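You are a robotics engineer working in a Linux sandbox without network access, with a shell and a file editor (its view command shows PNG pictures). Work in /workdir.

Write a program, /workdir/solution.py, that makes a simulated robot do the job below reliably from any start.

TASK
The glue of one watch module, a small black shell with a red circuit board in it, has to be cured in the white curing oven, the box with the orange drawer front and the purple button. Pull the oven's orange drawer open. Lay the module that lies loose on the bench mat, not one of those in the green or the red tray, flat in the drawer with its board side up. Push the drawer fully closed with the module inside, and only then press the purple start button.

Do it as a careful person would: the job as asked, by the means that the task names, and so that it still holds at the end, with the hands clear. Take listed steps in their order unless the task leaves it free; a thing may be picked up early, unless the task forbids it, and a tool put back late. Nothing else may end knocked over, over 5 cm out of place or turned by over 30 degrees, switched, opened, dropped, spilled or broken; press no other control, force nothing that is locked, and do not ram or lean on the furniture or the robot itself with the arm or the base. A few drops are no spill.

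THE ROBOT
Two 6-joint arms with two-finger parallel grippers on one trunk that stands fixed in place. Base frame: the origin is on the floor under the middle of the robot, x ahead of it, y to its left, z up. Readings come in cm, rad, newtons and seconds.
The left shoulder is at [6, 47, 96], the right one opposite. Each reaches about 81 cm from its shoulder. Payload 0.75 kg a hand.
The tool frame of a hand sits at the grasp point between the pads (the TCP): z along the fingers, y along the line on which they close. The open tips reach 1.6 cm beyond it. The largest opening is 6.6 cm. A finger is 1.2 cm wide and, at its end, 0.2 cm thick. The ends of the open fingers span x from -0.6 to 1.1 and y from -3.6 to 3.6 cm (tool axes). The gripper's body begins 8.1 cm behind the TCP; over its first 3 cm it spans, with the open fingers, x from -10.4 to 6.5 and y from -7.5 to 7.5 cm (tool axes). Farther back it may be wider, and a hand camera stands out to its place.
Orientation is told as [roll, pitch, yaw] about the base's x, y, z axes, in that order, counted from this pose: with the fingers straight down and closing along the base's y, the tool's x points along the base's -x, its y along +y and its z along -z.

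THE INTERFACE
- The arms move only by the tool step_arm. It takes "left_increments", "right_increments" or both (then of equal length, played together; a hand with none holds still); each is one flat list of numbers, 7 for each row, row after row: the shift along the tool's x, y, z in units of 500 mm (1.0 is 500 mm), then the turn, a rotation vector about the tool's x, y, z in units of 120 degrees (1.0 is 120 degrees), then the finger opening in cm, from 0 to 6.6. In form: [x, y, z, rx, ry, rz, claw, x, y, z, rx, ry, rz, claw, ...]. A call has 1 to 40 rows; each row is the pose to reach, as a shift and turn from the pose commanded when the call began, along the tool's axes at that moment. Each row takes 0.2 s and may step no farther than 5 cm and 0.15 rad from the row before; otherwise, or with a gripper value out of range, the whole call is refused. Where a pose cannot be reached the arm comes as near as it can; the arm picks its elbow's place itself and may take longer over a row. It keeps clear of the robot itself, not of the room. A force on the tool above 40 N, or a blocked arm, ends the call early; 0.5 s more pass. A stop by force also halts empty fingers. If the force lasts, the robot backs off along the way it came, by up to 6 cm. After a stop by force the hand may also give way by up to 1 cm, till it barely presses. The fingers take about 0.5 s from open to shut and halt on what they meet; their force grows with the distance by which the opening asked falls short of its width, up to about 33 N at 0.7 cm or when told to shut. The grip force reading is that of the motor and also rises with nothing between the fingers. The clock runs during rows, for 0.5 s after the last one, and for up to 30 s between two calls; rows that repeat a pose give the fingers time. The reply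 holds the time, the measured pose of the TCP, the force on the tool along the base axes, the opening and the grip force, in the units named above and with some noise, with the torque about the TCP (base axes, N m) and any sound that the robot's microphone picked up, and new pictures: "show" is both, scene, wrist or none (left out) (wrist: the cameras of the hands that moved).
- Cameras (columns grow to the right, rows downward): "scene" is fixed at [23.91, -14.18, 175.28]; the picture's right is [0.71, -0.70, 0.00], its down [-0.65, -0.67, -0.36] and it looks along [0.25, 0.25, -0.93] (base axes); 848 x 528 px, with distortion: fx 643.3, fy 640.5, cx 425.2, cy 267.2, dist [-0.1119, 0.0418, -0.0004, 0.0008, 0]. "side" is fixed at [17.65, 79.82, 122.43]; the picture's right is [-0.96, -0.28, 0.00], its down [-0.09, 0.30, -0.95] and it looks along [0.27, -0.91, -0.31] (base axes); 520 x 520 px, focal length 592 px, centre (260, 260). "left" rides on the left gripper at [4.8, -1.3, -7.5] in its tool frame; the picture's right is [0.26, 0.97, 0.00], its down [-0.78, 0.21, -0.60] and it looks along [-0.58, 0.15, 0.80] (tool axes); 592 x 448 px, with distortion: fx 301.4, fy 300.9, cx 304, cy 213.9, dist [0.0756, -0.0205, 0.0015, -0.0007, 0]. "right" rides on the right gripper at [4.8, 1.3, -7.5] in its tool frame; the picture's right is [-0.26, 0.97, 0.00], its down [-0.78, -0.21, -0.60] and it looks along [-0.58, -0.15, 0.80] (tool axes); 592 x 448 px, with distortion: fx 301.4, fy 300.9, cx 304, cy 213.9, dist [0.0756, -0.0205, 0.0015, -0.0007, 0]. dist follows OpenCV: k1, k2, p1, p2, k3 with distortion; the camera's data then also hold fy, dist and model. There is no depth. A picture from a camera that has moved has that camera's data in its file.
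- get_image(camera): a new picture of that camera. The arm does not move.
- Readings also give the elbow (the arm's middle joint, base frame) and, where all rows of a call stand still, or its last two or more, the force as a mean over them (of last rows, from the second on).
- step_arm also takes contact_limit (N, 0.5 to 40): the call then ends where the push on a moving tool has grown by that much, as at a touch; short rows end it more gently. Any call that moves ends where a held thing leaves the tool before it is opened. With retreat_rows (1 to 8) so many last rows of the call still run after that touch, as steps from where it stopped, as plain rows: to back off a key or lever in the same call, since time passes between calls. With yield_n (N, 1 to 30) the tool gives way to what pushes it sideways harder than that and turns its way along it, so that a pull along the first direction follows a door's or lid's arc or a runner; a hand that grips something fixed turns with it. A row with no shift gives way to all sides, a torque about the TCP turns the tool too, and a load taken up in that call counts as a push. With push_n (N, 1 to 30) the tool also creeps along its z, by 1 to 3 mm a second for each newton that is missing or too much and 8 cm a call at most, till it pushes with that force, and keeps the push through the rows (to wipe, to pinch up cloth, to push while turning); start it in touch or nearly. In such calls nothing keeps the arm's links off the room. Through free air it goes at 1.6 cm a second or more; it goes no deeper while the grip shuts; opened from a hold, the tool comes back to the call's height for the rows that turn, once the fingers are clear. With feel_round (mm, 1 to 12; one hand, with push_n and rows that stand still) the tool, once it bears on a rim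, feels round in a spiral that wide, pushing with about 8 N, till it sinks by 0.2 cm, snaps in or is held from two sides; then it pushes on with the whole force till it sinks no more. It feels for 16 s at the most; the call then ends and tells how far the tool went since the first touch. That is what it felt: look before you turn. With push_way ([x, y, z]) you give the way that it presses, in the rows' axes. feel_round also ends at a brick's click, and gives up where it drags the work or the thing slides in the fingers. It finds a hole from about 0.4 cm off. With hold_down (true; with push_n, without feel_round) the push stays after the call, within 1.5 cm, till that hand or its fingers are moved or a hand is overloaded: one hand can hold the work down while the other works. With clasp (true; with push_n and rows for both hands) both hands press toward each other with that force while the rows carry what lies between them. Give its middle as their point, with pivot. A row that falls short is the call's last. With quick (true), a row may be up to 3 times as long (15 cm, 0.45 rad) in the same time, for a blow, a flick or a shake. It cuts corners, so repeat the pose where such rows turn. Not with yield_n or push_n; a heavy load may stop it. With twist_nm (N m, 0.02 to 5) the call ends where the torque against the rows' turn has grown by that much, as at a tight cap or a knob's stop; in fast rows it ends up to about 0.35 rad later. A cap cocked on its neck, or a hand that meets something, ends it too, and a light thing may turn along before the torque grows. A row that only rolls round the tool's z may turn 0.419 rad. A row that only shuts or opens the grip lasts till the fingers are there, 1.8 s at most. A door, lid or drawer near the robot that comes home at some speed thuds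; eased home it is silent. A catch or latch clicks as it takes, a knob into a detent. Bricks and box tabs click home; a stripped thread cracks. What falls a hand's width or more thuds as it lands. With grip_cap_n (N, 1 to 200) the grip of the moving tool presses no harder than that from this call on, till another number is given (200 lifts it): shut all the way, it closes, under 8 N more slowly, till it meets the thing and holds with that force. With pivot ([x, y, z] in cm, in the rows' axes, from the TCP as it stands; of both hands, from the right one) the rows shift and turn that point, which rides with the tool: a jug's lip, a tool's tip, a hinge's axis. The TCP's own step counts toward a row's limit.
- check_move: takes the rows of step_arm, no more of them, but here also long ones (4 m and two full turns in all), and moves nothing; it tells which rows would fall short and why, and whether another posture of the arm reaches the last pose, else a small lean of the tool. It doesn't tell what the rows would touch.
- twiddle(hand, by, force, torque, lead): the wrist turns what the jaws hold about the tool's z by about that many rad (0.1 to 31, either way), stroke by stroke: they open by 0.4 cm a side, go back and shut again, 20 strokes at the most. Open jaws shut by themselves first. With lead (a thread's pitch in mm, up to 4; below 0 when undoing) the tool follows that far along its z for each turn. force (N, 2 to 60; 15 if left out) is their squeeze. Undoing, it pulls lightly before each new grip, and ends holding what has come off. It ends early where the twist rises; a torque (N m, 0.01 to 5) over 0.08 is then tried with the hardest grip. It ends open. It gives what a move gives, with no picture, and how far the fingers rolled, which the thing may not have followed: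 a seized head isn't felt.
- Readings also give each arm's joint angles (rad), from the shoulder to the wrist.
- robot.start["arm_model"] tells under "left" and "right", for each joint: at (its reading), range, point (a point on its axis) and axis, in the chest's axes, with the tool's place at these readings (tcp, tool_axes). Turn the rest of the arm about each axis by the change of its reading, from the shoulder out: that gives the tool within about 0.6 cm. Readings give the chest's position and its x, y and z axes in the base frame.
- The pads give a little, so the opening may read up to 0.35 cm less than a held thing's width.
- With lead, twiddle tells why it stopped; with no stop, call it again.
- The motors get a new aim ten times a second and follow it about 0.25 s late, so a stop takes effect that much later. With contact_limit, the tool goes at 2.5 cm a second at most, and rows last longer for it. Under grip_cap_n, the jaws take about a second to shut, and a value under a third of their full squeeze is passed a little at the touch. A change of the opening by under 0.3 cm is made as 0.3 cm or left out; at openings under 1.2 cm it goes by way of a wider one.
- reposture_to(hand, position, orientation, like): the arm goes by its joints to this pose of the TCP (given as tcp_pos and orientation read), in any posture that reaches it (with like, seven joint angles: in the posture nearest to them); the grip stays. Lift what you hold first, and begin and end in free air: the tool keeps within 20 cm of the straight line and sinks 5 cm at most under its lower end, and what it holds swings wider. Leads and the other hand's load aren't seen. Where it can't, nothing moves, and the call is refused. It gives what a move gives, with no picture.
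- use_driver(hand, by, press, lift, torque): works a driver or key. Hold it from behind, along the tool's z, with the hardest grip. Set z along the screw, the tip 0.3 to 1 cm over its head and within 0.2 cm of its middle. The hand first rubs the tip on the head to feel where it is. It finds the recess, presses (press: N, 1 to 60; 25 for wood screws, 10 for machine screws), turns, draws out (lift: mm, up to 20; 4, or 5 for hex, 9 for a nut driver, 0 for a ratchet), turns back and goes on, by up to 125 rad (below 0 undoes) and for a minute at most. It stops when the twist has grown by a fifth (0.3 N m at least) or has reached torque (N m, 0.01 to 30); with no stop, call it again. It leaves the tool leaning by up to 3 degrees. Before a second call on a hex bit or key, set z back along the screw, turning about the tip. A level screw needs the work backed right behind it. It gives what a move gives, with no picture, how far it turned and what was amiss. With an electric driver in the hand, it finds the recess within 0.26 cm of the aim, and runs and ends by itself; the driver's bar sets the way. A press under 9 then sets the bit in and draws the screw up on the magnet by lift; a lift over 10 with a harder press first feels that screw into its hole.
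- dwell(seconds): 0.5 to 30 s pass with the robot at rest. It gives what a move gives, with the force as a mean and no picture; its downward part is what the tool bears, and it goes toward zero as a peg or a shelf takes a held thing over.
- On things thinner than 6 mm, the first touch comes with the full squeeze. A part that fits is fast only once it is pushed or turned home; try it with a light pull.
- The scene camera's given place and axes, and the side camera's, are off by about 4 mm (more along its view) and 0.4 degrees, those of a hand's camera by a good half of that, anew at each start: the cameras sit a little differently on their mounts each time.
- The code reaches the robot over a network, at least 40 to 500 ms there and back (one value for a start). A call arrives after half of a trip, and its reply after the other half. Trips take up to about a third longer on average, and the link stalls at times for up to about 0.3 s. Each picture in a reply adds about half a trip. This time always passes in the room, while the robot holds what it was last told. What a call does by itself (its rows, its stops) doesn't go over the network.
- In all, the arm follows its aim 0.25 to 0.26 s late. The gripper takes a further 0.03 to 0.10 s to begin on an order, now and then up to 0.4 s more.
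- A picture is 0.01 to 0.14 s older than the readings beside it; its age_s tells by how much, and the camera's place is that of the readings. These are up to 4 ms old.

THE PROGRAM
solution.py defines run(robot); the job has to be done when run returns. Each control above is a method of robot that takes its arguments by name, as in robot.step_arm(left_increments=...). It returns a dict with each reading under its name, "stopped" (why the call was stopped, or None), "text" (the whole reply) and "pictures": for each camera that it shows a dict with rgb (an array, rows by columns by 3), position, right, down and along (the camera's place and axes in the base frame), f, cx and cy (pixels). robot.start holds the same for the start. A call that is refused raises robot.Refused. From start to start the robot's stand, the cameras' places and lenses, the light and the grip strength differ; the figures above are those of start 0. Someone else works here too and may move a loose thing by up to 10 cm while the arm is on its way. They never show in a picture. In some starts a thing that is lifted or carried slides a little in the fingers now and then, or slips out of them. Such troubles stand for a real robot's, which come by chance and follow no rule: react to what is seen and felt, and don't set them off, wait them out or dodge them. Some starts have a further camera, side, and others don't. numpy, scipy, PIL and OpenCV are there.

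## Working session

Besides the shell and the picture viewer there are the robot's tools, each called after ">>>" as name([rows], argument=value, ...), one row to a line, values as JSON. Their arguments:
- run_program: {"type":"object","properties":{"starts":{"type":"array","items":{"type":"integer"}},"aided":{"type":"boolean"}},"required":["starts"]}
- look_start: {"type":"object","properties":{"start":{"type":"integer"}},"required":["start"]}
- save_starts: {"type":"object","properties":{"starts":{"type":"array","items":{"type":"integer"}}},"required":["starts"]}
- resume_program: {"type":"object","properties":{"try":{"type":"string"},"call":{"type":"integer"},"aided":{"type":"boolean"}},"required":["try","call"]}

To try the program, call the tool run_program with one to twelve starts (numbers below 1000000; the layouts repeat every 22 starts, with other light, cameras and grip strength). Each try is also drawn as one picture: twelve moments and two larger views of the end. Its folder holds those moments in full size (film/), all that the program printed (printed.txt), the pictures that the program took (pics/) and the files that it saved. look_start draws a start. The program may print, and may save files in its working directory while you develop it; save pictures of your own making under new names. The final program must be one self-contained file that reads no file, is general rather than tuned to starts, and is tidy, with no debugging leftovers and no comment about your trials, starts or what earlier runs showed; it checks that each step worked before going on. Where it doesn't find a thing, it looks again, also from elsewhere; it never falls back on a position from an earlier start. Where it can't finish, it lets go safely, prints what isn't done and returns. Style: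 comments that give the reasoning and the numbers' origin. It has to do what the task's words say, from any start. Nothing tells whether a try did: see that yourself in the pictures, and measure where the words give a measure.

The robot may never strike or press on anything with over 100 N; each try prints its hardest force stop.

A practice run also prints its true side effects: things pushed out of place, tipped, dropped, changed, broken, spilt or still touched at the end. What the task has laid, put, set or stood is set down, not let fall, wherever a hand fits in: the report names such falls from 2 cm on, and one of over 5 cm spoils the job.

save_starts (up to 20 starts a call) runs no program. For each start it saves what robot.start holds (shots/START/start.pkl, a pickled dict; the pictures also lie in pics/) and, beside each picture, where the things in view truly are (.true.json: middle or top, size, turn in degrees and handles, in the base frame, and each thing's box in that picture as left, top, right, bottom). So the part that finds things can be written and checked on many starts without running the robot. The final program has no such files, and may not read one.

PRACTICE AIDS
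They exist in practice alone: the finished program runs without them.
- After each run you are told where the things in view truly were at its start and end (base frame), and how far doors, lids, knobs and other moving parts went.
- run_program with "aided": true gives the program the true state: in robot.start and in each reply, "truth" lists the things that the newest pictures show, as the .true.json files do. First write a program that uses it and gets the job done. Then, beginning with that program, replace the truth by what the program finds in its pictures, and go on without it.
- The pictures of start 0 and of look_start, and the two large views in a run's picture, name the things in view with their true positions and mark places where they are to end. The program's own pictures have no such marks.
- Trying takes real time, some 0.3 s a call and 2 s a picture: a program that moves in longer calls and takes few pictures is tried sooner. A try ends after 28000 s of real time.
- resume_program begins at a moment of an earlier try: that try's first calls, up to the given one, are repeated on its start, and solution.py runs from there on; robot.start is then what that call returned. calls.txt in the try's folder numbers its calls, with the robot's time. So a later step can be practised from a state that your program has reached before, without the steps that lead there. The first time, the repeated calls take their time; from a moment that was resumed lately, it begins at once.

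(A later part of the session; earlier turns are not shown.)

View /workdir/pics/a.png

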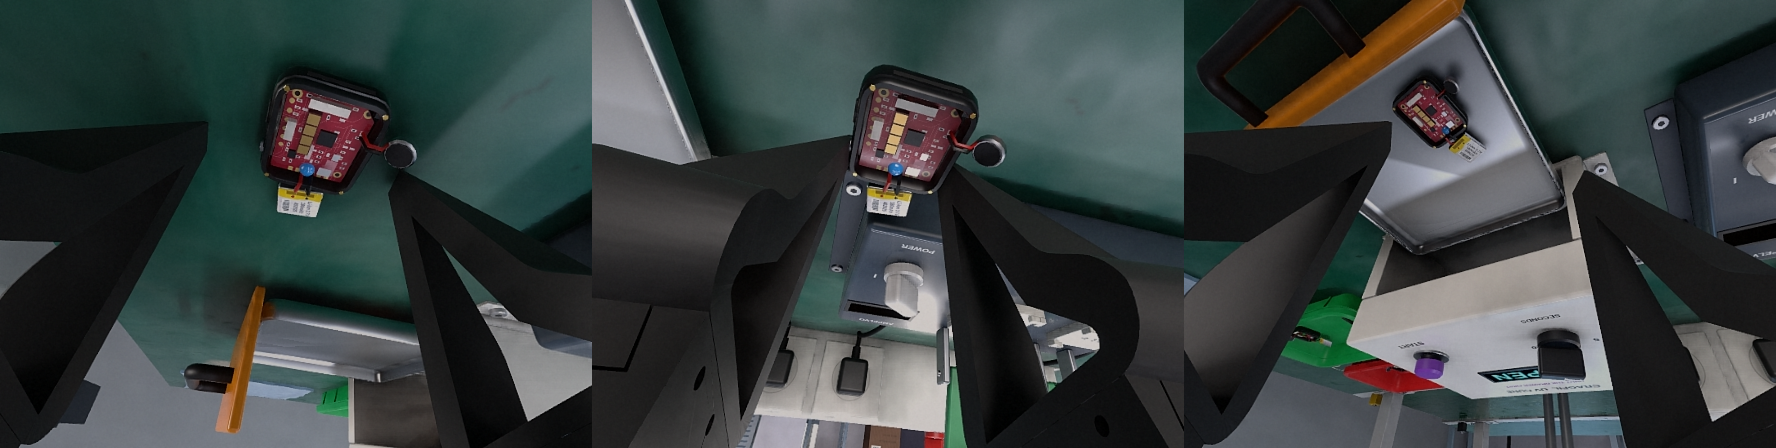

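```bash
cd /workdir && ls && wc -l src/*.py && cat build.sh && cat src/a_head.py src/b_shapes.py
```

```text
build.sh
clear.py
clear2.py
dev.py
dims.py
fit0.pkl
kin.py
lag.py
last.py
pics
rect1.py
runs
shots
show_truth.py
solution.py
src
src_v1
start0
summ.py
t1.py
t10.py
t11.py
t2.py
t3.py
t4.py
t5.py
t6.py
t7.py
t8.py
t9.py
t_fing.py
t_k.py
t_scene.py
vis0.py
vload.py
xlib.py
   68 src/a_head.py
   40 src/b_shapes.py
  316 src/c_vision.py
  183 src/d_arm.py
  276 src/e_job.py
   62 src/z_dev.py
  945 total
#!/bin/sh
cd /workdir
if [ "$1" = final ]; then cat src/[a-y]_*.py > solution.py; else cat src/[a-z]_*.py > solution.py; fi
python -c "import ast;ast.parse(open('solution.py').read())" && wc -l solution.py
"""Cure the loose watch module: open the oven's drawer, lay the module in, shut it, press start."""
import copy

import cv2
import numpy as np
from scipy.ndimage import map_coordinates
from scipy.optimize import least_squares
from scipy.spatial.transform import Rotation

UP = np.array([0.0, 0.0, 1.0])


class Setback(Exception):
    """A step did not work out; the text says what was seen or felt."""


# ---------------------------------------------------------------- geometry

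def turn(vector):
    return Rotation.from_rotvec(vector).as_matrix()


def turn_vector(matrix):
    return Rotation.from_matrix(matrix).as_rotvec()


def box(xs, ys, zs):
    return np.array([[x, y, z] for x in xs for y in ys for z in zs], float)


def circle(x, y, z, radius, count=16):
    a = np.arange(count) * 2 * np.pi / count
    return np.c_[x + radius * np.cos(a), y + radius * np.sin(a), np.full(count, z)]


def place(pose, points):
    """Points of a thing's own frame in the base frame; pose is (x, y, z, yaw)."""
    return np.asarray(points, float) @ turn(pose[3] * UP).T + pose[:3]


def unplace(pose, points):
    return (np.asarray(points, float) - pose[:3]) @ turn(pose[3] * UP)


def gap(start, end):
    """Shift and turn (base axes) between two poses of a hand, each (position, axes)."""
    return np.r_[end[0] - start[0], turn_vector(end[1] @ start[1].T)]


def moved(pose, step):
    return pose[0] + step[:3], turn(step[3:]) @ pose[1]


def shifted(pose, shift):
    return pose[0] + shift, pose[1]


def between(start, end, pace, twist):
    """Even steps to the end pose, none longer than pace (cm) and twist (rad)."""
    step = gap(start, end)
    count = int(max(np.linalg.norm(step[:3]) / pace, np.linalg.norm(step[3:]) / twist)) + 1
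    return [moved(start, step * (k + 1) / count) for k in range(count)]


def tool_axes(heading, lean):
    """Tool axes with the fingers leaning from straight down toward the heading (both rad)."""
    return turn(heading * UP) @ turn([0, -lean, 0]) @ np.diag([-1.0, 1.0, -1.0])


# ---------------------------------------------------------------- shapes (cm)
# Sizes of the things, measured in close pictures of them. Where they stand is always looked for.

# Oven frame: origin on the bench under the middle of the front wall, x into the oven, z up.
BENCH_GUESS = 75.0          # usual bench height; only seeds the search, the fit finds the true one
LID = box([0.03, 17.0], [-9.45, 9.45], [7.8, 10.95])
BODY = box([0.05, 17.0], [-9.4, 9.4], [0.0, 10.9])
DISPLAY = box([9.16, 11.97], [-3.77, 3.77], [11.0])
BUTTON = np.array([4.5, -5.0, 12.3])                # middle of its top; radius 1, stroke 0.4
DIAL = np.array([4.5, 5.0, 12.0])
FRONT = box([-0.68, -0.13], [-8.72, 8.72], [1.0, 7.7])     # orange front of the shut drawer
HANDLE = np.array([-3.3, 0.0, 5.0])                 # middle of the bar
BAR_RADIUS = 0.44
PAN = box([-0.1, 12.5], [-7.7, 7.7], [0.7, 2.5])           # the drawer's steel tray, from outside
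TRAY = np.array([6.3, 0.0, 1.2])                    # middle of the tray's floor
TRAY_HALF = np.array([5.2, 6.8])                    # its flat part
RIM_TOP = 2.2
TRAVEL = 12.5

# Module frame: origin on the mat under the middle of the shell, x toward the battery tab.
SHELL = np.concatenate([circle(x, y, 0.9, 0.6) for x in (-1.35, 1.35) for y in (-1.05, 1.05)])
BOARD = box([-1.6, 1.6], [-1.29, 1.29], [0.5])
MOTOR = circle(-0.55, 2.33, 0.5, 0.47)
BATTERY = box([2.2, 4.1], [-0.9, 0.85], [0.5])
BATTERY_TAPE = box([2.2, 2.8], [-0.9, 0.85], [0.5])


def finger_end(side, opening):
    """The last 3 cm of a finger, in tool axes: four corners at the tip, four farther up."""
    half = opening / 2
    return np.r_[box([-0.2, 0.8], [side * (half + 0.02), side * (half + 0.22)], [1.6]),
                 box([-1.24, 1.37], [side * (half + 0.3), side * (half + 1.62)], [-1.4])]


def finger_base(side, opening):
    half = opening / 2
    ys = [side * (half + 0.4), side * (half + 2.8)]
    return np.r_[box([-3.0, 2.7], ys, [-4.0]), box([-3.3, 1.8], ys, [-7.1])]
```

```bash
cd /workdir && cat src/c_vision.py
```

```text
# ---------------------------------------------------------------- pictures

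class View:
    """A picture with its camera's lens and pose, and colour maps for finding outlines."""

    def __init__(self, picture):
        self.rgb = np.asarray(picture["rgb"], np.float32)
        self.position = np.array(picture["position"], float)
        self.axes = np.array([picture["right"], picture["down"], picture["along"]], float).T
        self.focal = np.array([picture["f"], picture.get("fy", picture["f"])])
        self.centre = np.array([picture["cx"], picture["cy"]])
        self.dist = np.array(picture.get("dist", np.zeros(5)), float)
        self.hidden = np.zeros(self.rgb.shape[:2], np.uint8)

        smooth = cv2.GaussianBlur(self.rgb, (0, 0), 0.7)
        red, green, blue = smooth.transpose(2, 0, 1)
        hue, sat, value = cv2.cvtColor(smooth / 255, cv2.COLOR_RGB2HSV).transpose(2, 0, 1)
        grey = smooth.mean(axis=2)
        # Per colour: a linear measure that falls at such a thing's edge (linear, so that blur
        # does not shift the edge), and a lenient test for the colour, which lets casts pass.
        self.level = {"orange": red - blue, "purple": (red + blue) / 2 - green,
                      "white": np.minimum(red, blue), "dark": -grey,
                      "board": 2 * red - green,         # level across the red and the parts on it
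                      "finger": red - 1.4 * green}      # a lit finger is as bright as the mat, but not green
        tests = {"orange": (hue > 14) & (hue < 52) & (sat > 0.45) & (value > 0.1),
                 "purple": (hue > 245) & (hue < 305) & (sat > 0.2) & (value > 0.25),
                 "white": (sat < 0.3) & (value > 0.3), "dark": grey < 190,
                 "board": self.level["board"] > 100, "finger": green < 170}
        self.mask = {name: test.astype(np.float32) for name, test in tests.items()}

    def carried(self, position, axes):
        """This view with its camera taken along by a frame that stands at the given pose."""
        view = copy.copy(self)
        view.position, view.axes = position + axes @ self.position, axes @ self.axes
        return view

    def local(self, points):
        return (points - self.position) @ self.axes

    def pixels(self, local):
        """Pixels of points given in the camera's own axes (OpenCV's lens model)."""
        k1, k2, p1, p2 = self.dist[:4]
        depth = np.maximum(local[..., 2], 0.3)
        x, y = local[..., 0] / depth, local[..., 1] / depth
        r2 = np.minimum(x * x + y * y, 2.0)         # the polynomial only holds inside the picture
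        radial = 1 + k1 * r2 + k2 * r2 * r2
        bent = np.stack([x * radial + 2 * p1 * x * y + p2 * (r2 + 2 * x * x),
                         y * radial + p1 * (r2 + 2 * y * y) + 2 * p2 * x * y], axis=-1)
        return bent * self.focal + self.centre

    def project(self, points):
        return self.pixels(self.local(points))

    def at_height(self, pixel, z):
        lens = np.array([[self.focal[0], 0, self.centre[0]], [0, self.focal[1], self.centre[1]], [0, 0, 1]])
        flat = cv2.undistortPoints(np.array([[pixel]], float), lens, self.dist)[0, 0]
        ray = self.axes @ np.r_[flat, 1.0]
        return self.position + ray * (z - self.position[2]) / ray[2]

    def shows(self, pixels, margin=0):
        size = np.array(self.hidden.shape[::-1])
        inside = ((pixels >= margin) & (pixels <= size - 1 - margin)).all(axis=-1)
        return inside & (lookup(self.hidden, pixels) == 0)

    def flatten(self, pose, xs, ys, z):
        """The picture as seen from above on a plane of a thing's frame, and where it is valid."""
        x, y = np.meshgrid(xs, ys)
        pixels = self.project(place(pose, np.stack([x, y, np.full_like(x, z)], axis=-1))).astype(np.float32)
        return cv2.remap(self.rgb, pixels, None, cv2.INTER_LINEAR), self.shows(pixels)


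def lookup(image, pixels):
    """Nearest pixel's value, or the border's for points outside."""
    index = np.clip(np.round(pixels), 0, np.array(image.shape[::-1]) - 1).astype(int)
    return image[index[..., 1], index[..., 0]]


def behind(corners, spots):
    """Which spots a box hides; all in camera axes, the corners in the order that box() gives."""
    to_box = np.linalg.inv((corners[[4, 2, 1]] - corners[0]).T)
    eye = to_box @ -corners[0]
    way = (spots - corners[0]) @ to_box.T - eye + 1e-12
    low, high = -eye / way, (1 - eye) / way
    enter, leave = np.minimum(low, high).max(axis=1), np.maximum(low, high).min(axis=1)
    return (enter < leave) & (enter < 0.995) & (leave > 0)


class Outline:
    """A model made of convex parts, fitted to the edges of a picture.

    parts: (colour, points, keep) each; keep(a, b) tells whether the edge between two corners may
    be used. arrange(x) gives all the parts' points in camera axes for the parameters x, and after
    them the corners of any boxes that may hide edges.
    """

    def __init__(self, view, parts, arrange, spacing):
        self.view, self.parts, self.arrange, self.spacing = view, parts, arrange, spacing
        self.first = np.cumsum([0] + [len(points) for _, points, _ in parts])

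    def sample(self, x):
        """Points along each part's silhouette: part, two corners, share between them, outward normal."""
        local, rows = self.arrange(x), []
        for number, (_, points, keep) in enumerate(self.parts):
            own = local[self.first[number]:self.first[number + 1]]
            middle = own.mean(axis=0)
            facing = own @ Rotation.align_vectors([UP], [middle])[0].as_matrix().T
            if facing[:, 2].min() < 0.5 or middle[2] < 1:
                continue
            hull = cv2.convexHull((facing[:, :2] / facing[:, 2:]).astype(np.float32), returnPoints=False)[:, 0]
            for a, b in zip(hull, np.roll(hull, -1)):
                if keep and not keep(points[a], points[b]):
                    continue
                length = np.linalg.norm(points[a] - points[b])
                count = max(1, int(length / self.spacing))
                share = (np.arange(count) + 0.5) / count
                if count > 6:                       # corners are rounded off
                    share = share[2:-2]
                spots = own[a] + share[:, None] * (own[b] - own[a])
                pixels = self.view.pixels(spots)
                along = self.view.pixels(spots + 1e-3 * (own[b] - own[a])) - pixels
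                normal = along[:, ::-1] * [1, -1] / (np.linalg.norm(along, axis=1, keepdims=True) + 1e-12)
                normal *= np.sign(((pixels - self.view.pixels(middle)) * normal).sum(axis=1, keepdims=True))
                ends = np.tile([number, self.first[number] + a, self.first[number] + b], (len(share), 1))
                clear = spots[:, 2] > 1
                for corners in local[self.first[-1]:].reshape(-1, 8, 3):
                    clear &= ~behind(corners, spots)
                rows.append(np.c_[ends, share, normal][clear])
        return np.concatenate(rows) if rows else np.zeros((0, 6))

    def pixels(self, x, samples):
        local = self.arrange(x)
        a, b = local[samples[:, 1].astype(int)], local[samples[:, 2].astype(int)]
        return self.view.pixels(a + samples[:, 3:4] * (b - a))

    def edges(self, x, reach):
        """Visible samples, and for each the strongest fitting edge within reach px (nan: none)."""
        samples = self.sample(x)
        samples = samples[self.view.shows(self.pixels(x, samples), margin=5)]
        start, found = self.pixels(x, samples), np.full((len(samples), 2), np.nan)
        steps = np.arange(-reach - 3, reach + 3.01, 0.5)
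        for number, (colour, _, _) in enumerate(self.parts):
            own = np.nonzero(samples[:, 0] == number)[0]
            line = start[own, None] + steps[:, None] * samples[own, None, 4:6]
            level = map_coordinates(self.view.level[colour], [line[..., 1], line[..., 0]], order=1, mode="nearest")
            coloured = lookup(self.view.mask[colour], line) > 0
            fall = (level[:, :-4] - level[:, 4:])[:, 4:-4]      # over 2 px
            fits = coloured[:, 1:-11] & self.view.shows(line[:, 6:-6])
            if colour in ("orange", "purple"):
                fits &= ~coloured[:, 12:]
            best = np.clip(np.argmax(fall * fits, axis=1), 1, fall.shape[1] - 2)
            before, peak, after = (fall[np.arange(len(own)), best + d] for d in (-1, 0, 1))
            good = fits[np.arange(len(own)), best] & (peak > 8) & (peak >= np.maximum(before, after))
            offset = steps[6 + best] + 0.25 * (before - after) / np.minimum(before - 2 * peak + after, -1e-6)
            found[own[good]] = (start[own] + offset[:, None] * samples[own, 4:6])[good]
        return samples, found

    def misses(self, x, samples, found):
        return ((self.pixels(x, samples) - found) * samples[:, 4:6]).sum(axis=1)

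    def fit(self, x, expected, spread, reaches):
        """Parameters that fit the edges and stay near the expected ones, with two counts per part:
        samples in sight, and samples that lie within 1.2 px of an edge."""
        for reach in reaches:
            samples, found = self.edges(x, reach)
            have = ~np.isnan(found[:, 0])
            weight = np.ones(have.sum())
            for _ in range(3):                      # reweighting makes stray edges count for little
                x = least_squares(lambda v: np.r_[weight * self.misses(v, samples[have], found[have]),
                                                  (v - expected) / spread], x, x_scale=spread, max_nfev=3).x
                weight = 1 / np.hypot(1, self.misses(x, samples[have], found[have]) / max(0.5, reach / 4))
        part = samples[:, 0].astype(int)
        close = np.abs(self.misses(x, samples[have], found[have])) < 1.2
        return x, np.bincount(part, minlength=len(self.parts)), np.bincount(part[have][close], minlength=len(self.parts))


# ---------------------------------------------------------------- the oven in pictures

def oven_outline(view, to_camera):
    """The drawer's front, the button, the display and the lid. The last parameter is how far the
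    drawer stands out; to_camera(x, points) takes points from the oven's frame to the camera's."""
    button = np.r_[circle(*BUTTON[:2], 11.47, 0.99), circle(*BUTTON[:2], 12.25, 0.99)]
    bar = np.r_[circle(0, 0, -2.4, BAR_RADIUS), circle(0, 0, 2.4, BAR_RADIUS)][:, [0, 2, 1]] + HANDLE
    parts = [("orange", FRONT, None), ("purple", button, None), ("dark", DISPLAY, None),
             ("white", LID, lambda a, b: max(a[2], b[2]) > 10),     # the lid's foot has no contrast
             ("dark", bar, lambda a, b: a[1] != b[1])]              # the bar's ends bend away
    shapes = [part[1] for part in parts] + [BODY, FRONT, PAN]
    points = np.concatenate(shapes)
    slides = np.outer(np.repeat([1, 0, 0, 0, 1, 0, 1, 1], [len(shape) for shape in shapes]), [-1, 0, 0])
    return Outline(view, parts, lambda x: to_camera(x, points + x[-1] * slides), 0.3)


def find_oven(view):
    """The oven's pose from a picture that shows its lid, or None."""
    lid = box(np.linspace(1.5, 15.5, 6), np.linspace(-8, 8, 6), [11])
    lid = lid[(np.abs(lid[:, 0] - 10.5) > 2) & (np.abs(lid[:, 0] - 4.5) > 2)]
    dark = np.r_[box([9.5, 11.6], [-3.3, 0, 3.3], [11]), np.tile(DIAL, (4, 1))]
    grey = -view.level["dark"]
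    count, _, stats, middles = cv2.connectedComponentsWithStats(view.mask["purple"].astype(np.uint8))
    guesses = []
    # Each purple spot may be the button: turn the lid about it till white and dark fall right.
    for spot in sorted(range(1, count), key=lambda i: -stats[i, cv2.CC_STAT_AREA])[:8]:
        top = view.at_height(middles[spot], BENCH_GUESS + 12)
        for yaw in np.radians(np.arange(-60, 61, 3)):       # the front must face the robot
            pose = np.r_[top - turn(yaw * UP) @ [BUTTON[0], BUTTON[1], 12], yaw]
            bright = lookup(view.level["white"], view.project(place(pose, lid))).mean()
            guesses.append((bright - lookup(grey, view.project(place(pose, dark))).mean(), pose))
    if not guesses:
        return None
    pose = max(guesses, key=lambda guess: guess[0])[1]
    outline = oven_outline(view, lambda x, points: view.local(place(x[:4], points)))
    x = np.r_[pose, 0.0]
    x, seen, close = outline.fit(x, x, np.array([2, 2, 1, 0.2, 0.1]), (4, 3, 2, 2))
    return x[:4] if close[1] >= 5 and close.sum() >= max(100, 0.4 * seen.sum()) else None


def fit_hand(view, reading, oven, expected, spread):
    """The error of a hand's reading (shift, turn) and the drawer's opening, from a picture of the
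    oven by that hand's camera (given in tool axes); None where the oven does not fit."""
    def to_camera(x, points):
        position, axes = moved(reading, x[:6])
        return view.local((place(oven, points) - position) @ axes)

    outline = oven_outline(view, to_camera)
    # The edges may lie too far off for the fit to catch them, so also try turns of the hand on a
    # grid and start from the one that puts orange and purple just inside their outlines.
    samples = outline.sample(expected)
    samples = samples[samples[:, 0] < 2]
    colours = [cv2.GaussianBlur(view.mask[name] * (view.hidden == 0), (0, 0), 3) for name in ("orange", "purple")]

    def likeness(x):
        pixels, normals = outline.pixels(x, samples), samples[:, 4:6]
        orange, purple = (lookup(mask, pixels - 3 * normals) - lookup(mask, pixels + 3 * normals) for mask in colours)
        return np.where(samples[:, 0] == 0, orange, 4 * purple).sum()       # the button has few samples

    steps = 0.025 * np.arange(-round(spread[3] / 0.01), round(spread[3] / 0.01) + 1)
    turned = max((expected + np.r_[0, 0, 0, step, 0] for step in box(steps, steps, steps)), key=likeness)
    x, seen, close = max((outline.fit(start, expected, spread, (14, 10, 6, 4, 2, 2)) for start in (expected, turned)),
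                         key=lambda fit: fit[2].sum())
    return x if close.sum() >= max(35, 0.55 * seen.sum()) and close[0] >= 0.6 * seen[0] - 12 else None


def fit_mount(view, opening):
    """How far a hand's camera sits from its stated place, from the fingertips' outlines; or None."""
    parts = [("finger", finger_end(side, opening), lambda a, b: max(a[2], b[2]) > 1) for side in (-1, 1)]
    points = np.concatenate([part[1] for part in parts])
    outline = Outline(view, parts, lambda x: view.local(points - x), 0.1)
    x, seen, close = outline.fit(np.zeros(3), np.zeros(3), np.full(3, 0.3), (24, 16, 10, 5, 3, 2))
    return x if (close >= 0.6 * seen).all() else None


# ---------------------------------------------------------------- the module in pictures

def module_picture(yaw, scale):
    """A sketch of the module from above, turned by yaw, and the mask of its pixels. Only a thin,
    neutral ring of ground belongs to it, so that it matches on the mat and on steel alike."""
    fine, half = 3, int(4.4 / scale)
    sketch = np.zeros(((2 * half + 1) * fine, (2 * half + 1) * fine, 4), np.float32)
    shapes = [((100, 120, 115), SHELL * 1.25), ((25, 25, 25), SHELL), ((205, 95, 105), BOARD),
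              ((235, 235, 235), BATTERY), ((235, 215, 90), BATTERY_TAPE)]
    for colour, points in shapes:
        corners = (place(np.r_[0, 0, 0, yaw], points)[:, :2] / scale + half + 0.5) * fine
        cv2.fillConvexPoly(sketch, cv2.convexHull(corners.astype(np.int32)), colour + (1,))
    sketch = cv2.resize(sketch, None, fx=1 / fine, fy=1 / fine, interpolation=cv2.INTER_AREA)
    soft = cv2.GaussianBlur(sketch, (0, 0), 0.6)
    return soft[..., :3] / np.maximum(soft[..., 3:], 1e-3), (sketch[..., 3] > 0.7).astype(np.float32)


def module_candidates(view, middle, radius):
    """Poses within about radius of middle (a point on the ground) at which a loose module seems to
    lie with its board up, the likeliest first."""
    scale = 0.2
    span = np.arange(-radius - 5, radius + 5, scale)
    flat, valid = view.flatten(np.r_[middle, 0], span, span, 0.6)
    if valid.sum() < 1000:
        return []
    flat[~valid] = np.median(flat[valid], axis=0)
    # Brightness, red against green, and yellow: glare whitens the board, so none will do alone.
    # A little grain keeps the correlation defined where the picture is blank.
    mix = np.array([[0.3, 0.4, 0.3], [1.3, -1.3, 0], [0.5, 0.5, -1]], np.float32).T
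    field = flat @ mix + np.random.default_rng(0).normal(0, 8, flat.shape).astype(np.float32)
    yaws = np.radians(np.arange(0, 360, 10))
    scores = np.array([cv2.matchTemplate(field, sketch @ mix, cv2.TM_CCOEFF_NORMED, mask=mask)
                       for sketch, mask in (module_picture(yaw, scale) for yaw in yaws)])
    best, half, found = scores.max(axis=0), (len(span) - scores.shape[1]) // 2, []
    for _ in range(20):
        row, column = np.unravel_index(np.argmax(best), best.shape)
        if best[row, column] < 0.5:
            break
        patch = flat[row:row + 2 * half + 1, column:column + 2 * half + 1]
        board = patch[half - 5:half + 6, half - 5:half + 6].mean(axis=(0, 1))
        reddish = board[0] > board[1] + 5 and board[2] > 0.7 * board[1]     # orange lacks the blue
        # The ground's blue against its red or green: over 0.8 on the mat and on steel, under 0.65
        # in the green and the red tray, whose modules are not to be taken.
        loose = np.median(patch[..., 2] / (patch[..., :2].max(axis=-1) + 1)) > 0.72
        if reddish and loose:
            shift = [span[column + half], span[row + half], 0]
            found.append(np.r_[middle + shift, yaws[scores[:, row, column].argmax()]])
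        cv2.circle(best, (int(column), int(row)), int(3 / scale), 0, -1)
    return found


def fit_module(view, pose, height_spread):
    """The module's pose refined on the board's outline (its size gives the distance), or None."""
    outline = Outline(view, [("board", BOARD, None)], lambda x: view.local(place(x, BOARD)), 0.1)
    pixel = np.linalg.norm(pose[:3] - view.position) / view.focal[0]
    reaches = [max(2, round(cm / pixel)) for cm in (0.35, 0.25, 0.12, 0.05)]
    pose, seen, close = outline.fit(pose, pose, np.array([1, 1, height_spread, 0.3]), reaches)
    return pose if seen[0] >= 40 and close[0] >= 0.55 * seen[0] else None


def display_text(view, oven):
    """The display's cyan text seen from above, scaled so that the dot product of two is their likeness."""
    flat, _ = view.flatten(oven, np.arange(9.5, 11.7, 0.1), np.arange(-3.4, 3.5, 0.1), 11)
    text = (flat[..., 1] + flat[..., 2] - flat[..., 0]).ravel()
    return (text - text.mean()) / (np.linalg.norm(text - text.mean()) + 1e-6)
```

```bash
cd /workdir && cat src/d_arm.py
```

```text
# ---------------------------------------------------------------- the arms

WIDE = 6.6                  # largest opening of the fingers
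ELBOW_LEAST = 0.68          # rad; straighter than this, friction reads as tens of newtons
# Spread of the joints' zero errors (rad; the wrist's make up the 2 to 6 degrees that the hand is
# off), of the oven's place as the scene camera sees it (cm), and of one sighting (cm, rad).
OFFSET_SPREAD = np.array([0.02, 0.02, 0.02, 0.06, 0.06, 0.06, 0.6, 0.6, 0.8])
SIGHT_SPREAD = np.repeat([0.2, 0.008], 3)


def limit_lag(lag, angles):
    """Friction holds each joint anywhere within a band round its aim; the shoulder's band sinks as
    the arm leans out. Measured on free moves, and taken a little narrow so as not to overshoot."""
    middle = np.array([0, -17 * angles[1], -1.5, 0, -2.5, 0]) / 1000
    half = np.array([3, 20, 7.5, 3, 4.5, 2.5]) / 1000
    return np.clip(lag, middle - half, middle + half)


class Hand:
    """An arm with its gripper and camera. Poses are true ones: the reading plus its known error."""

    def __init__(self, robot, side):
        self.robot, self.side = robot, side
        model = robot.start["arm_model"][side]
        self.joints = [j for j, axis in enumerate(model["axis"]) if np.any(axis)]
        self.model = {key: np.array(model[key], float)[self.joints] for key in ("at", "range", "point", "axis")}
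        self.tool = np.array(model["tcp"], float), np.array(model["tool_axes"], float).T
        self.chest = np.array(robot.start["chest position"], float), np.array(robot.start["chest axes"], float).T
        self.shoulder = self.chest[0] + self.chest[1] @ self.model["point"][1]
        self.equations = np.c_[np.diag(1 / OFFSET_SPREAD), np.zeros(9)]
        self.offsets, self.rest, self.mount = np.zeros(6), np.zeros(6), None
        self.read(robot.start)
        self.aim, self.opening = self.reading, WIDE
        self.view()

    def read(self, reply):
        axes = Rotation.from_euler("xyz", reply[self.side + "_orientation"]).as_matrix() @ tool_axes(0, 0)
        self.reading = np.array(reply[self.side + "_tcp_pos"], float), axes
        self.angles = np.array(reply[self.side + "_joint angles"], float)[self.joints]
        self.width = reply[self.side + "_grip_width"]
        self.clicked = "click" in str(reply.get("heard"))
        self.reply = reply

    def kinematics(self, angles):
        """The tool's pose at these joint angles, and its Jacobian."""
        (origin, frame), points, axes = self.chest, [], []
        for point, axis, change in zip(self.model["point"], self.model["axis"], angles - self.model["at"]):
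            points.append(origin + frame @ point)
            axes.append(frame @ axis)
            frame = frame @ turn(axis * change)
            origin = points[-1] - frame @ point
        tcp = origin + frame @ self.tool[0]
        return (tcp, frame @ self.tool[1]), np.c_[np.cross(axes, tcp - points), axes].T

    def solve(self, pose, angles):
        """The joint angles for a pose, by Newton's method from nearby angles."""
        for _ in range(30):
            now, jacobian = self.kinematics(angles)
            miss = gap(now, pose)
            if np.abs(miss).max() < 1e-4:
                return angles
            step = np.linalg.lstsq(jacobian, miss, rcond=None)[0]
            angles = np.clip(angles + np.clip(step, -0.2, 0.2), *self.model["range"].T)
        raise Setback(f"the {self.side} arm cannot reach {np.round(pose[0])}")

    @property
    def error(self):
        return gap(self.kinematics(self.angles)[0], self.kinematics(self.angles + self.offsets)[0]) + self.rest

    @property
    def pose(self):
        return moved(self.reading, self.error)

    def learn(self, error):
        """Take in the error that a picture showed. Zero errors of the joints, fitted to all such
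        sightings, carry it over to other postures; the rest makes it exact for this one."""
        rows = np.c_[self.kinematics(self.angles)[1], np.eye(6)[:, :3], error]
        self.equations = np.r_[self.equations, rows / SIGHT_SPREAD[:, None]]
        self.offsets = np.linalg.lstsq(self.equations[:, :-1], self.equations[:, -1], rcond=None)[0][:6]
        self.rest = self.rest + error - self.error

    def route(self, poses, pace=3.0):
        """Joint readings along straight lines from here through the poses."""
        route, last = [self.solve(self.reading, self.angles)], self.pose
        for pose in poses:
            for last in between(last, pose, pace, 0.12):
                route.append(self.solve(moved(last, -self.rest), route[-1] + self.offsets) - self.offsets)
        return route

    def reaches(self, *poses):
        try:
            return self.route(poses)[-1][2] > ELBOW_LEAST
        except Setback:
            return False

    def lag(self, angles):
        jacobian = self.kinematics(angles)[1]
        return limit_lag(np.linalg.lstsq(jacobian, gap(self.reading, self.aim), rcond=None)[0], angles)

    def plan(self, poses, pace):
        """Aims that take the hand through the poses: each leads by the lag that friction will cause."""
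        route = self.route(poses, pace)
        lag, aims = self.lag(route[0]), []
        for before, angles in zip(route, route[1:]):
            # The lead swings over within a few mrad of a joint's travel, not for mere noise.
            lag = limit_lag(lag + 10 * (angles - before), angles)
            aims.append(self.kinematics(angles + lag)[0])
        return aims

    def send(self, aims, hold=0, **options):
        """Command the aims and hold the last for some rows; False if the robot stopped the move."""
        rows = []
        for aim in aims:
            rows += between(rows[-1] if rows else self.aim, aim, 4.8, 0.145)    # just inside a row's limits
        rows += rows[-1:] * hold
        for first in range(0, len(rows), 40):
            part, axes = rows[first:first + 40], self.aim[1]
            steps = np.array([gap(self.aim, row) for row in part])
            numbers = np.c_[steps[:, :3] @ axes / 50, steps[:, 3:] @ axes / np.radians(120), [self.opening] * len(part)]
            self.read(self.robot.step_arm(**{self.side + "_increments": numbers.ravel().tolist()}, **options))
            if self.reply["stopped"]:
                self.aim = self.reading             # a stop resets the command to where the tool is
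                return False
            self.aim = part[-1]
        return True

    def go(self, *poses, pace=3.0, within=np.inf, **options):
        """Move through free air (pace: cm a row), and correct till the last pose is met within so many cm."""
        for _ in range(4):
            if not self.send(self.plan(poses, pace), **options):
                raise Setback(self.reply["stopped"])
            # Count a lag beyond the usual as friction too, so that the next move makes up for it.
            angles = self.solve(self.reading, self.angles)
            self.aim = self.kinematics(angles + self.lag(angles))[0]
            poses = poses[-1:]
            if np.linalg.norm(self.pose[0] - poses[0][0]) < within:
                return

    def feel(self, way, step, most, give):
        """Go on along a direction in small steps till something clicks or the hand has fallen behind
        by give cm, which is how a touch shows (the force reading is mostly friction). Tells whether it did."""
        start = self.reading[0]
        for gone in np.arange(step, most + step / 2, step):
            stopped = not self.send([shifted(self.aim, way * step)])
            if stopped or self.clicked or gone - (self.reading[0] - start) @ way > give:
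                return True
        return False

    def grip(self, opening, force=200):
        self.opening = opening
        self.send([self.aim], grip_cap_n=force)

    def look(self):
        self.send([self.aim], hold=2, show="wrist")     # the wrist creeps for a second after a move
        return self.view()

    def view(self):
        """The last reply's picture, its camera in tool axes, with the fingers marked as hiding things."""
        if self.side not in self.reply["pictures"]:
            raise Setback("the hand camera gave no picture")
        position, axes = self.reading
        view = View(self.reply["pictures"][self.side]).carried(-position @ axes, axes.T)
        if self.mount is None and self.opening == WIDE:
            self.mount = fit_mount(view, self.width)
        if self.mount is not None:
            view.position = view.position + self.mount
        for side in (-1, 1):
            end = finger_end(side, self.width)
            for points in (end, np.r_[end[4:], finger_base(side, self.width)]):
                local = view.local(points)
                corners = local[:, :2] / np.maximum(local[:, 2:], 0.3) * view.focal + view.centre
                cv2.fillConvexPoly(view.hidden, cv2.convexHull(corners.astype(np.int32)), 1)
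        margin = 31 if self.mount is None else 11
        view.hidden = cv2.dilate(view.hidden, np.ones((margin, margin), np.uint8))
        return view

    def park(self):
        """Raised, beside the robot: out of the other hand's way and of the scene camera's sight of the work."""
        self.opening = WIDE
        outward = 1 if self.side == "left" else -1
        self.go((self.shoulder + [20, -12 * outward, 14], tool_axes(0, 0)))
```

```bash
cd /workdir && cat src/e_job.py; cat src/z_dev.py; cat summ.py
```

```text
# ---------------------------------------------------------------- the job

TIP = np.array([0.3, 0.0, 1.6])             # middle of the fingers' ends, in tool axes
# Where the tips take the shell, in its frame: between the motor and the rounded corner, clear of
# the glued board and 3 mm above the ground.
GRIP_POINT = np.array([1.15, 0.0, 0.3])
SHELL_WIDTH = 3.2           # as the gripper reads it
# In the drawer the hand has room only near this lean: more upright, the bracket on its front meets
# the dial; flatter, the camera on its back meets the drawer's front.
LEAN = np.radians(18)
CARRY = 3.6                 # the module clears the tray's rim by 1.4 cm, yet could not fall far


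class Job:
    def __init__(self, robot):
        self.robot = robot
        self.left, self.right = Hand(robot, "left"), Hand(robot, "right")
        self.hand = self.left       # the one at work
        self.oven = None
        self.drawer = 0.0           # how far it stands out
        self.module = None          # where it was last seen or held
        self.carrying = False

    def at(self, point, axes, tool_point=(0, 0, 0)):
        """The pose that puts a point of the tool at a point of the oven's frame."""
        axes = turn(self.oven[3] * UP) @ axes
        return place(self.oven, point) - axes @ tool_point, axes

    def inward(self):
        return turn(self.oven[3] * UP)[:, 0]

    def scene(self):
        return View(self.robot.get_image(camera="scene")["pictures"]["scene"])

    # ---- finding the oven

    def sight(self, view, shift=0.4, twist=0.015, slide=0.05, drawer=None):
        """Correct the hand's pose and the drawer's opening by a picture; False if it does not fit."""
        expected = np.r_[self.hand.error, self.drawer if drawer is None else drawer]
        x = fit_hand(view, self.hand.reading, self.oven, expected, np.repeat([shift, twist, slide], [3, 3, 1]))
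        if x is not None:
            self.hand.learn(x[:6])
            self.drawer = x[6]
        return x is not None

    def overlook(self):
        """A pose from which the hand sees the whole oven, well clear of it even with the drawer out."""
        if self.hand is self.left:
            return self.at([-17, 0, 17], tool_axes(0, 0.25))
        return self.at([-14, -12, 19], tool_axes(0.5, 0.3))

    def survey(self):
        """Measure the hand's error and the drawer's opening, from a second place if need be."""
        self.hand.opening = WIDE
        for aside in (0, 1):
            self.hand.go(shifted(self.overlook(), aside * (3 * UP - 4 * self.inward())))
            view = self.hand.look()
            for drawer in (self.drawer, *np.arange(0, TRAVEL + 1, 2.5)):
                if self.sight(view, 1.0, 0.05, 1.0, drawer):
                    return view.carried(*self.hand.pose)
        raise Setback("the hand camera does not find the oven")

    def find_oven(self):
        self.oven = find_oven(View(self.robot.start["pictures"]["scene"]))
        self.right.park()
        if self.oven is None:
            self.left.park()
            self.oven = find_oven(self.scene())
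        for heading in (-0.3, -0.8, 0.2):
            if self.oven is None:
                self.left.go((self.left.shoulder + [30, -35, 8], tool_axes(heading, 0.1)))
                self.oven = find_oven(self.left.look().carried(*self.left.pose))
        if self.oven is None:
            raise Setback("no camera shows the oven")

    # ---- the drawer

    def open_drawer(self):
        hand = self.left
        self.survey()
        if self.drawer > TRAVEL - 0.8:
            return
        # The fingers come at 45 degrees from above and close on the bar from over and under it;
        # a swing of 15 degrees toward the arm's side keeps the wrist within its reach.
        axes = turn(-0.26 * np.array([1, 0, 1]) / np.sqrt(2)) @ tool_axes(0, np.pi / 4) @ turn(np.pi / 2 * UP)
        bar = HANDLE - [self.drawer, 0, 0]
        hand.opening = 2.6          # the bar is 0.9 thick and stands 2.2 off the front
        for back in (9, 4):
            hand.go(self.at(bar, axes, [0.3, 0, back]))
            self.sight(hand.look())
        hand.go(self.at(bar, axes, [0.3, 0, 2.3]), pace=1, within=0.5)
        hand.go(self.at(bar, axes, [0.3, 0, 0.3]), pace=1, within=0.3)
        hand.grip(0)
        if not 0.4 < hand.width < 1.2:
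            raise Setback(f"the fingers read {hand.width} cm, not the handle's width")
        # Pull most of the way, see how far the drawer came, and end just short of its stop.
        start = hand.pose
        pulled = hand.send(hand.plan([shifted(start, -self.inward() * max(TRAVEL - 1 - self.drawer, 0))], 1.0))
        self.drawer += (start[0] - hand.pose[0]) @ self.inward()
        if not pulled:
            raise Setback(hand.reply["stopped"])
        self.sight(hand.look(), slide=0.5)
        hand.send(between(hand.aim, shifted(hand.aim, -self.inward() * (TRAVEL - self.drawer)), 0.4, 1))
        self.drawer = TRAVEL
        self.let_go()
        self.survey()
        if self.drawer < TRAVEL - 0.8:
            raise Setback(f"the drawer is out by only {self.drawer:.1f} cm")

    def close_drawer(self):
        hand = self.left
        axes, tip = tool_axes(0, np.pi / 4), [-0.2, 0, 1.6]
        spot = np.array([FRONT[0, 0], 5.8, 4.8])        # on the front, beside the handle
        hand.opening = 0
        hand.go(self.at(spot + [-self.drawer - 3, 0, 7], axes, tip))
        hand.go(self.at(spot - [self.drawer + 2, 0, 0], axes, tip), within=0.4)
        hand.send(hand.plan([self.at(spot - [1.2, 0, 0], axes, tip)], 0.8))
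        hand.feel(self.inward(), 0.3, 4, 0.8)           # ease it home till the catch clicks
        clicked = hand.clicked
        hand.go(shifted(hand.pose, 2 * UP - 4 * self.inward()))
        self.drawer = 0.0
        self.survey()
        if self.drawer > (0.35 if clicked else 0.2):    # a shut drawer measures 0 to 0.2
            raise Setback(f"the drawer still stands out by {self.drawer:.1f} cm")

    # ---- the module

    def see_module(self, view, near, radius):
        """The module's pose in a picture by the hand camera, or None."""
        view = view.carried(*self.left.pose)
        for pose in module_candidates(view, near, radius):
            pose = fit_module(view, pose, 1.0)
            if pose is not None:
                return pose
        return None

    def search_module(self):
        """Where the loose module seems to lie: as seen from here, from above, or from along the bench."""
        hand, middle = self.left, place(self.oven, [-8, 12, 0])
        found = module_candidates(hand.look().carried(*hand.pose), middle, 30)
        if not found:
            hand.park()
            found = module_candidates(self.scene(), middle, 30)
        for y in (20, 5, 35):
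            if not found:
                hand.go(self.at([-22, y, 16], tool_axes(0, 0)))
                found = module_candidates(hand.look().carried(*hand.pose), middle, 30)
        if not found:
            raise Setback("no loose module with its board up is in sight")
        return found[0]

    def over_module(self, module, height):
        """Tips at a height over the grip point, drawn back as they rise to keep the module in view."""
        axes = tool_axes(module[3], LEAN)
        return place(module, GRIP_POINT + [-0.6 * max(height - 2, 0), 0, height]) - axes @ TIP, axes

    def pick_up(self, module):
        """Come down in stages and look at each, since the module may be moved meanwhile."""
        hand, before = self.left, 11
        for height, pace, within in ((11, 3, 1), (4, 3, 1), (1.8, 1.5, 0.6), (0, 0.8, 0.2)):
            hand.go(self.over_module(module, before), self.over_module(module, height), pace=pace, within=within)
            seen = self.see_module(hand.look(), module[:3], 12)
            if seen is None or height < 11 and np.linalg.norm(seen[:2] - module[:2]) > 0.5 + height / 4:
                raise Setback("the module is not where it was seen")
            module, before = seen, height
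        hand.grip(0, 15)            # the shell is stiff, but needs no more
        self.carrying = True
        self.check_hold()
        hand.go(shifted(hand.pose, (self.oven[2] + CARRY - module[2]) * UP), pace=1, within=0.3)
        self.check_hold()

    def check_hold(self):
        if abs(self.left.width - SHELL_WIDTH) > 0.3:
            raise Setback(f"the fingers read {self.left.width} cm, not the module's width")

    def set_down(self):
        hand, axes = self.left, tool_axes(0, LEAN)
        # 5.5 cm behind the drawer's front there is room for the fingers. The module comes in over
        # the tray's low side, so that it is never held high.
        spot = np.array([5.5 - min(self.drawer, TRAVEL), 3.0, TRAY[2] + GRIP_POINT[2]])
        above = spot + (CARRY - TRAY[2]) * UP
        hand.go(self.at(above + [0, 13, 0], axes, TIP), pace=2, within=0.4)
        self.check_hold()
        hand.look()
        hand.go(self.at(above, axes, TIP), pace=1.5, within=0.4)
        self.check_hold()
        hand.go(self.at(spot + 0.5 * UP, axes, TIP), pace=0.5)
        self.let_go()

    def lies_in_drawer(self):
        """Look into the drawer from its open side: is the module there, board up, all on the flat floor?"""
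        self.left.opening = WIDE
        self.left.go(self.at([-9, 8, 10], tool_axes(-np.pi / 4, 0.2), TIP))
        view = self.left.look()
        self.sight(view, slide=0.5)
        floor = TRAY - [self.drawer, 0, 0]
        module = self.see_module(view, place(self.oven, floor), 7)
        if module is None:
            return False
        outline = unplace(self.oven, place(module, np.r_[SHELL, BATTERY, MOTOR])) - floor
        return (np.abs(outline[:, :2]) < TRAY_HALF + 0.3).all()

    def load(self):
        if self.module is not None and self.lies_in_drawer():
            return
        self.module = self.search_module()
        self.pick_up(self.module)
        self.set_down()
        if not self.lies_in_drawer():
            raise Setback("the module is not seen lying flat in the drawer")

    # ---- the button

    def press_start(self):
        """With the right hand, which is nearer to the button and need not reach across the dial."""
        self.left.park()
        self.hand = hand = self.right
        self.survey()
        idle = display_text(self.scene(), self.oven)
        way = BUTTON - unplace(self.oven, hand.shoulder)
        heading = np.arctan2(way[1], way[0])
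        ahead = np.array([np.cos(heading), np.sin(heading), 0])
        tip = [0.8, 0, 1.6]                             # the lower corner of the shut fingers
        for lean in np.radians(np.arange(20, 61, 5)):   # as upright as the arm's reach allows
            axes = tool_axes(heading, lean)
            if hand.reaches(self.at(BUTTON + ahead + 3 * UP, axes, tip)):
                break
        hand.go(self.at(BUTTON - 2 * ahead + 4 * UP, axes, tip))
        if not self.sight(hand.look()):
            raise Setback("the hand camera does not find the button")
        hand.grip(0, 15)
        hand.go(self.at(BUTTON + 2 * UP, axes, tip), within=0.4)
        hand.go(self.at(BUTTON + 0.4 * UP, axes, tip), pace=0.5)
        if hand.feel(-UP, 0.3, 5, 2.5) and hand.clicked:
            hand.send([shifted(hand.aim, -0.3 * UP)])   # a little past the click
        # The countdown replaces the set time only for a few seconds, so see it in the same call.
        hand.go(shifted(hand.pose, 3 * UP), self.overlook(), pace=4, show="scene")
        if display_text(View(hand.reply["pictures"]["scene"]), self.oven) @ idle > 0.8:
            raise Setback("the display shows no countdown")
        hand.park()

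    def let_go(self):
        """Set down what the hand carries, open it, and back out along the fingers to above the oven's height."""
        hand = self.hand
        if self.carrying and hand.width > 1:
            hand.feel(-UP, 0.2, 5, 0.3)
        self.carrying = False
        hand.go(hand.pose)          # ease any load first, or the hand would spring away
        if hand.opening < WIDE:
            hand.grip(min(hand.width + 1.5, WIDE))
        clear = shifted(hand.pose, -6 * hand.pose[1][:, 2])
        hand.go(clear, shifted(clear, max(self.oven[2] + 13 - clear[0][2], 0) * UP), pace=1.5)


def run(robot):
    job = Job(robot)
    steps = [("find the oven", job.find_oven, 2), ("open the drawer", job.open_drawer, 4),
             ("lay the module in", job.load, 7), ("close the drawer", job.close_drawer, 3),
             ("press start", job.press_start, 3)]
    for number, (name, step, tries) in enumerate(steps):
        for _ in range(tries):
            try:
                step()
                break
            except (Setback, robot.Refused) as trouble:
                print(f"Could not {name}: {trouble}")
                try:
                    job.let_go()
                except (Setback, robot.Refused) as trouble:
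                    print(f"Could not back off: {trouble}")
        else:
            print("Not done:", ", ".join(name for name, _, _ in steps[number:]))
            return
    print("Done: the module is in the shut drawer and the oven has started.")


# ======== DEV ONLY ========
import pickle as _pk, sys as _sys, re as _re
np.set_printoptions(precision=2, suppress=True, linewidth=250)
_LOG = []; _TXT = []; _ST = {"n": 0}
def _say(*a): _TXT.append(" ".join(str(x) for x in a))
class _Proxy:
    def __init__(s, r): s._r = r; s.start = r.start; s.Refused = r.Refused
    def __getattr__(s, name):
        def call(**kw):
            r = getattr(s._r, name)(**kw); _ST["n"] += 1
            f = _sys._getframe(1); chain = []
            while f and f.f_code.co_name != "run": chain.append(f.f_code.co_name + ":" + str(f.f_lineno) if "Job" in f.f_code.co_qualname else f.f_code.co_name); f = f.f_back
            chain = [c for c in chain[::-1] if c != "send"]
            side = "right" if "right_increments" in kw or kw.get("camera") == "right" else "left"
            _LOG.append(dict({k: v for k, v in r.items() if k != "pictures"}, n=_ST["n"], chain=chain, call=name, kw=kw, side=side))
            if name != "get_image":
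                snd = [l for l in r["text"].split("\n") if _re.search("sound|hear|click|thud|beep", l, _re.I)]
                _say(_ST["n"], "/".join(chain), side[0], r["clock"], np.array(r[side + "_tcp_pos"]), "F", np.array(r[side + "_wrist_force"]).round(0), "w", r[side + "_grip_width"], r[side + "_grasp_force"], (r["stopped"] or "")[:110], *snd)
            else: _say(_ST["n"], "/".join(chain), "picture", kw["camera"])
            for t in r.get("truth") or []:
                if isinstance(t, dict) and t.get("name") == "wet-glued watch module" and r.get("pictures"): _TXT[-1] += f" TRUE {t['centre']} yaw {t.get('yaw')} tilt {t.get('tilt')}"
            return r
        return call
def _wrap(name, show):
    f = globals()[name]
    def g(*a, **k):
        r = f(*a, **k); _say("   ", name, show(r, *a)); return r
    globals()[name] = g
_deg = lambda p: np.r_[p[:3], np.degrees(p[3])]
_wrap("find_oven", lambda r, *a: r if r is None else _deg(r))
_wrap("fit_mount", lambda r, *a: r)
def _fh(r, view, reading, oven, expected, spread):
    _LOG.append(dict(fit="hand", n=_ST["n"], x=r, reading=reading, oven=oven, expected=expected, spread=spread, cam=(view.position, view.axes)))
    return r if r is None else f"e {r[:3]} E {np.degrees(r[3:6])} op {r[6]:.2f} {_ST['cnt']}"
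_wrap("fit_hand", _fh)
def _mc(r, view, middle, radius):
    _LOG.append(dict(fit="cand", n=_ST["n"], x=r, middle=middle, radius=radius, cam=(view.position, view.axes)))
    return " | ".join(f"{_deg(c).round(1)}" for c in r)
_wrap("module_candidates", _mc)
def _fm(r, view, pose, *a):
    _LOG.append(dict(fit="module", n=_ST["n"], x=r, pose=pose, cam=(view.position, view.axes)))
    return f"{r if r is None else _deg(r)} {_ST['cnt']}"
_wrap("fit_module", _fm)
def _dt(r, *a):
    k = _ST.get("dt"); _ST["dt"] = r; return "" if k is None else round(float(k @ r), 2)
_wrap("display_text", _dt)
_go0 = Hand.go
def _go(s, *p, **k):
    r = _go0(s, *p, **k); g = gap(s.pose, p[-1]); _TXT[-1] += f" miss {g[:3]} {np.degrees(g[3:]).round(1)}"; return r
_go.__code__ = _go.__code__.replace(co_name="send")
Hand.go = _go
_fit0 = Outline.fit
def _fit(s, *a, **k):
    r = _fit0(s, *a, **k); _ST["cnt"] = (_ST["cnt"] + " " if _ST.get("o") is s else "") + f"{r[2]}/{r[1]}"; _ST["o"] = s; return r
Outline.fit = _fit
_run0 = run
def run(robot):
    try: _run0(_Proxy(robot))
    finally:
        _pk.dump(_LOG, open("log.pkl", "wb")); open("trace.txt", "w").write("\n".join(_TXT) + "\n")
import sys,glob,re,os
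for d in sorted(glob.glob(f'/workdir/runs/{sys.argv[1]}_*'),key=lambda d:int(d.split('start')[1])):
    T=open(d+'/trace.txt').read().split('\n');P=open(d+'/printed.txt').read().strip().replace('\n',' / ')
    disp=[l.split()[-1] for l in T if 'display_text' in l and len(l.split())>1]
    none=[l.split()[0] for l in T if 'None' in l]
    ops=[re.search(r'op (\S+)',T[i+1]).group(1) for i,l in enumerate(T[:-1]) if 'survey' in l and 'op ' in T[i+1]]
    snd=[l.split()[1].split(':')[0][:5]+':'+l.split('heard: ')[1][:5] for l in T if 'heard' in l]
    tr=[];[tr.append(m) for l in T for m in re.findall(r'TRUE \[(.*)\] yaw (\S+) tilt (\S+)',l) if not tr or tr[-1]!=m]
    print(os.path.basename(d),'disp',*disp,'ops',*ops,*snd,'none',*none,'|',*[f'({a.replace(" ","")} {float(b):.0f} {c})' for a,b,c in tr],'|',P.replace('Done: the module is in the shut drawer and the oven has started.','DONE')[:400])
```

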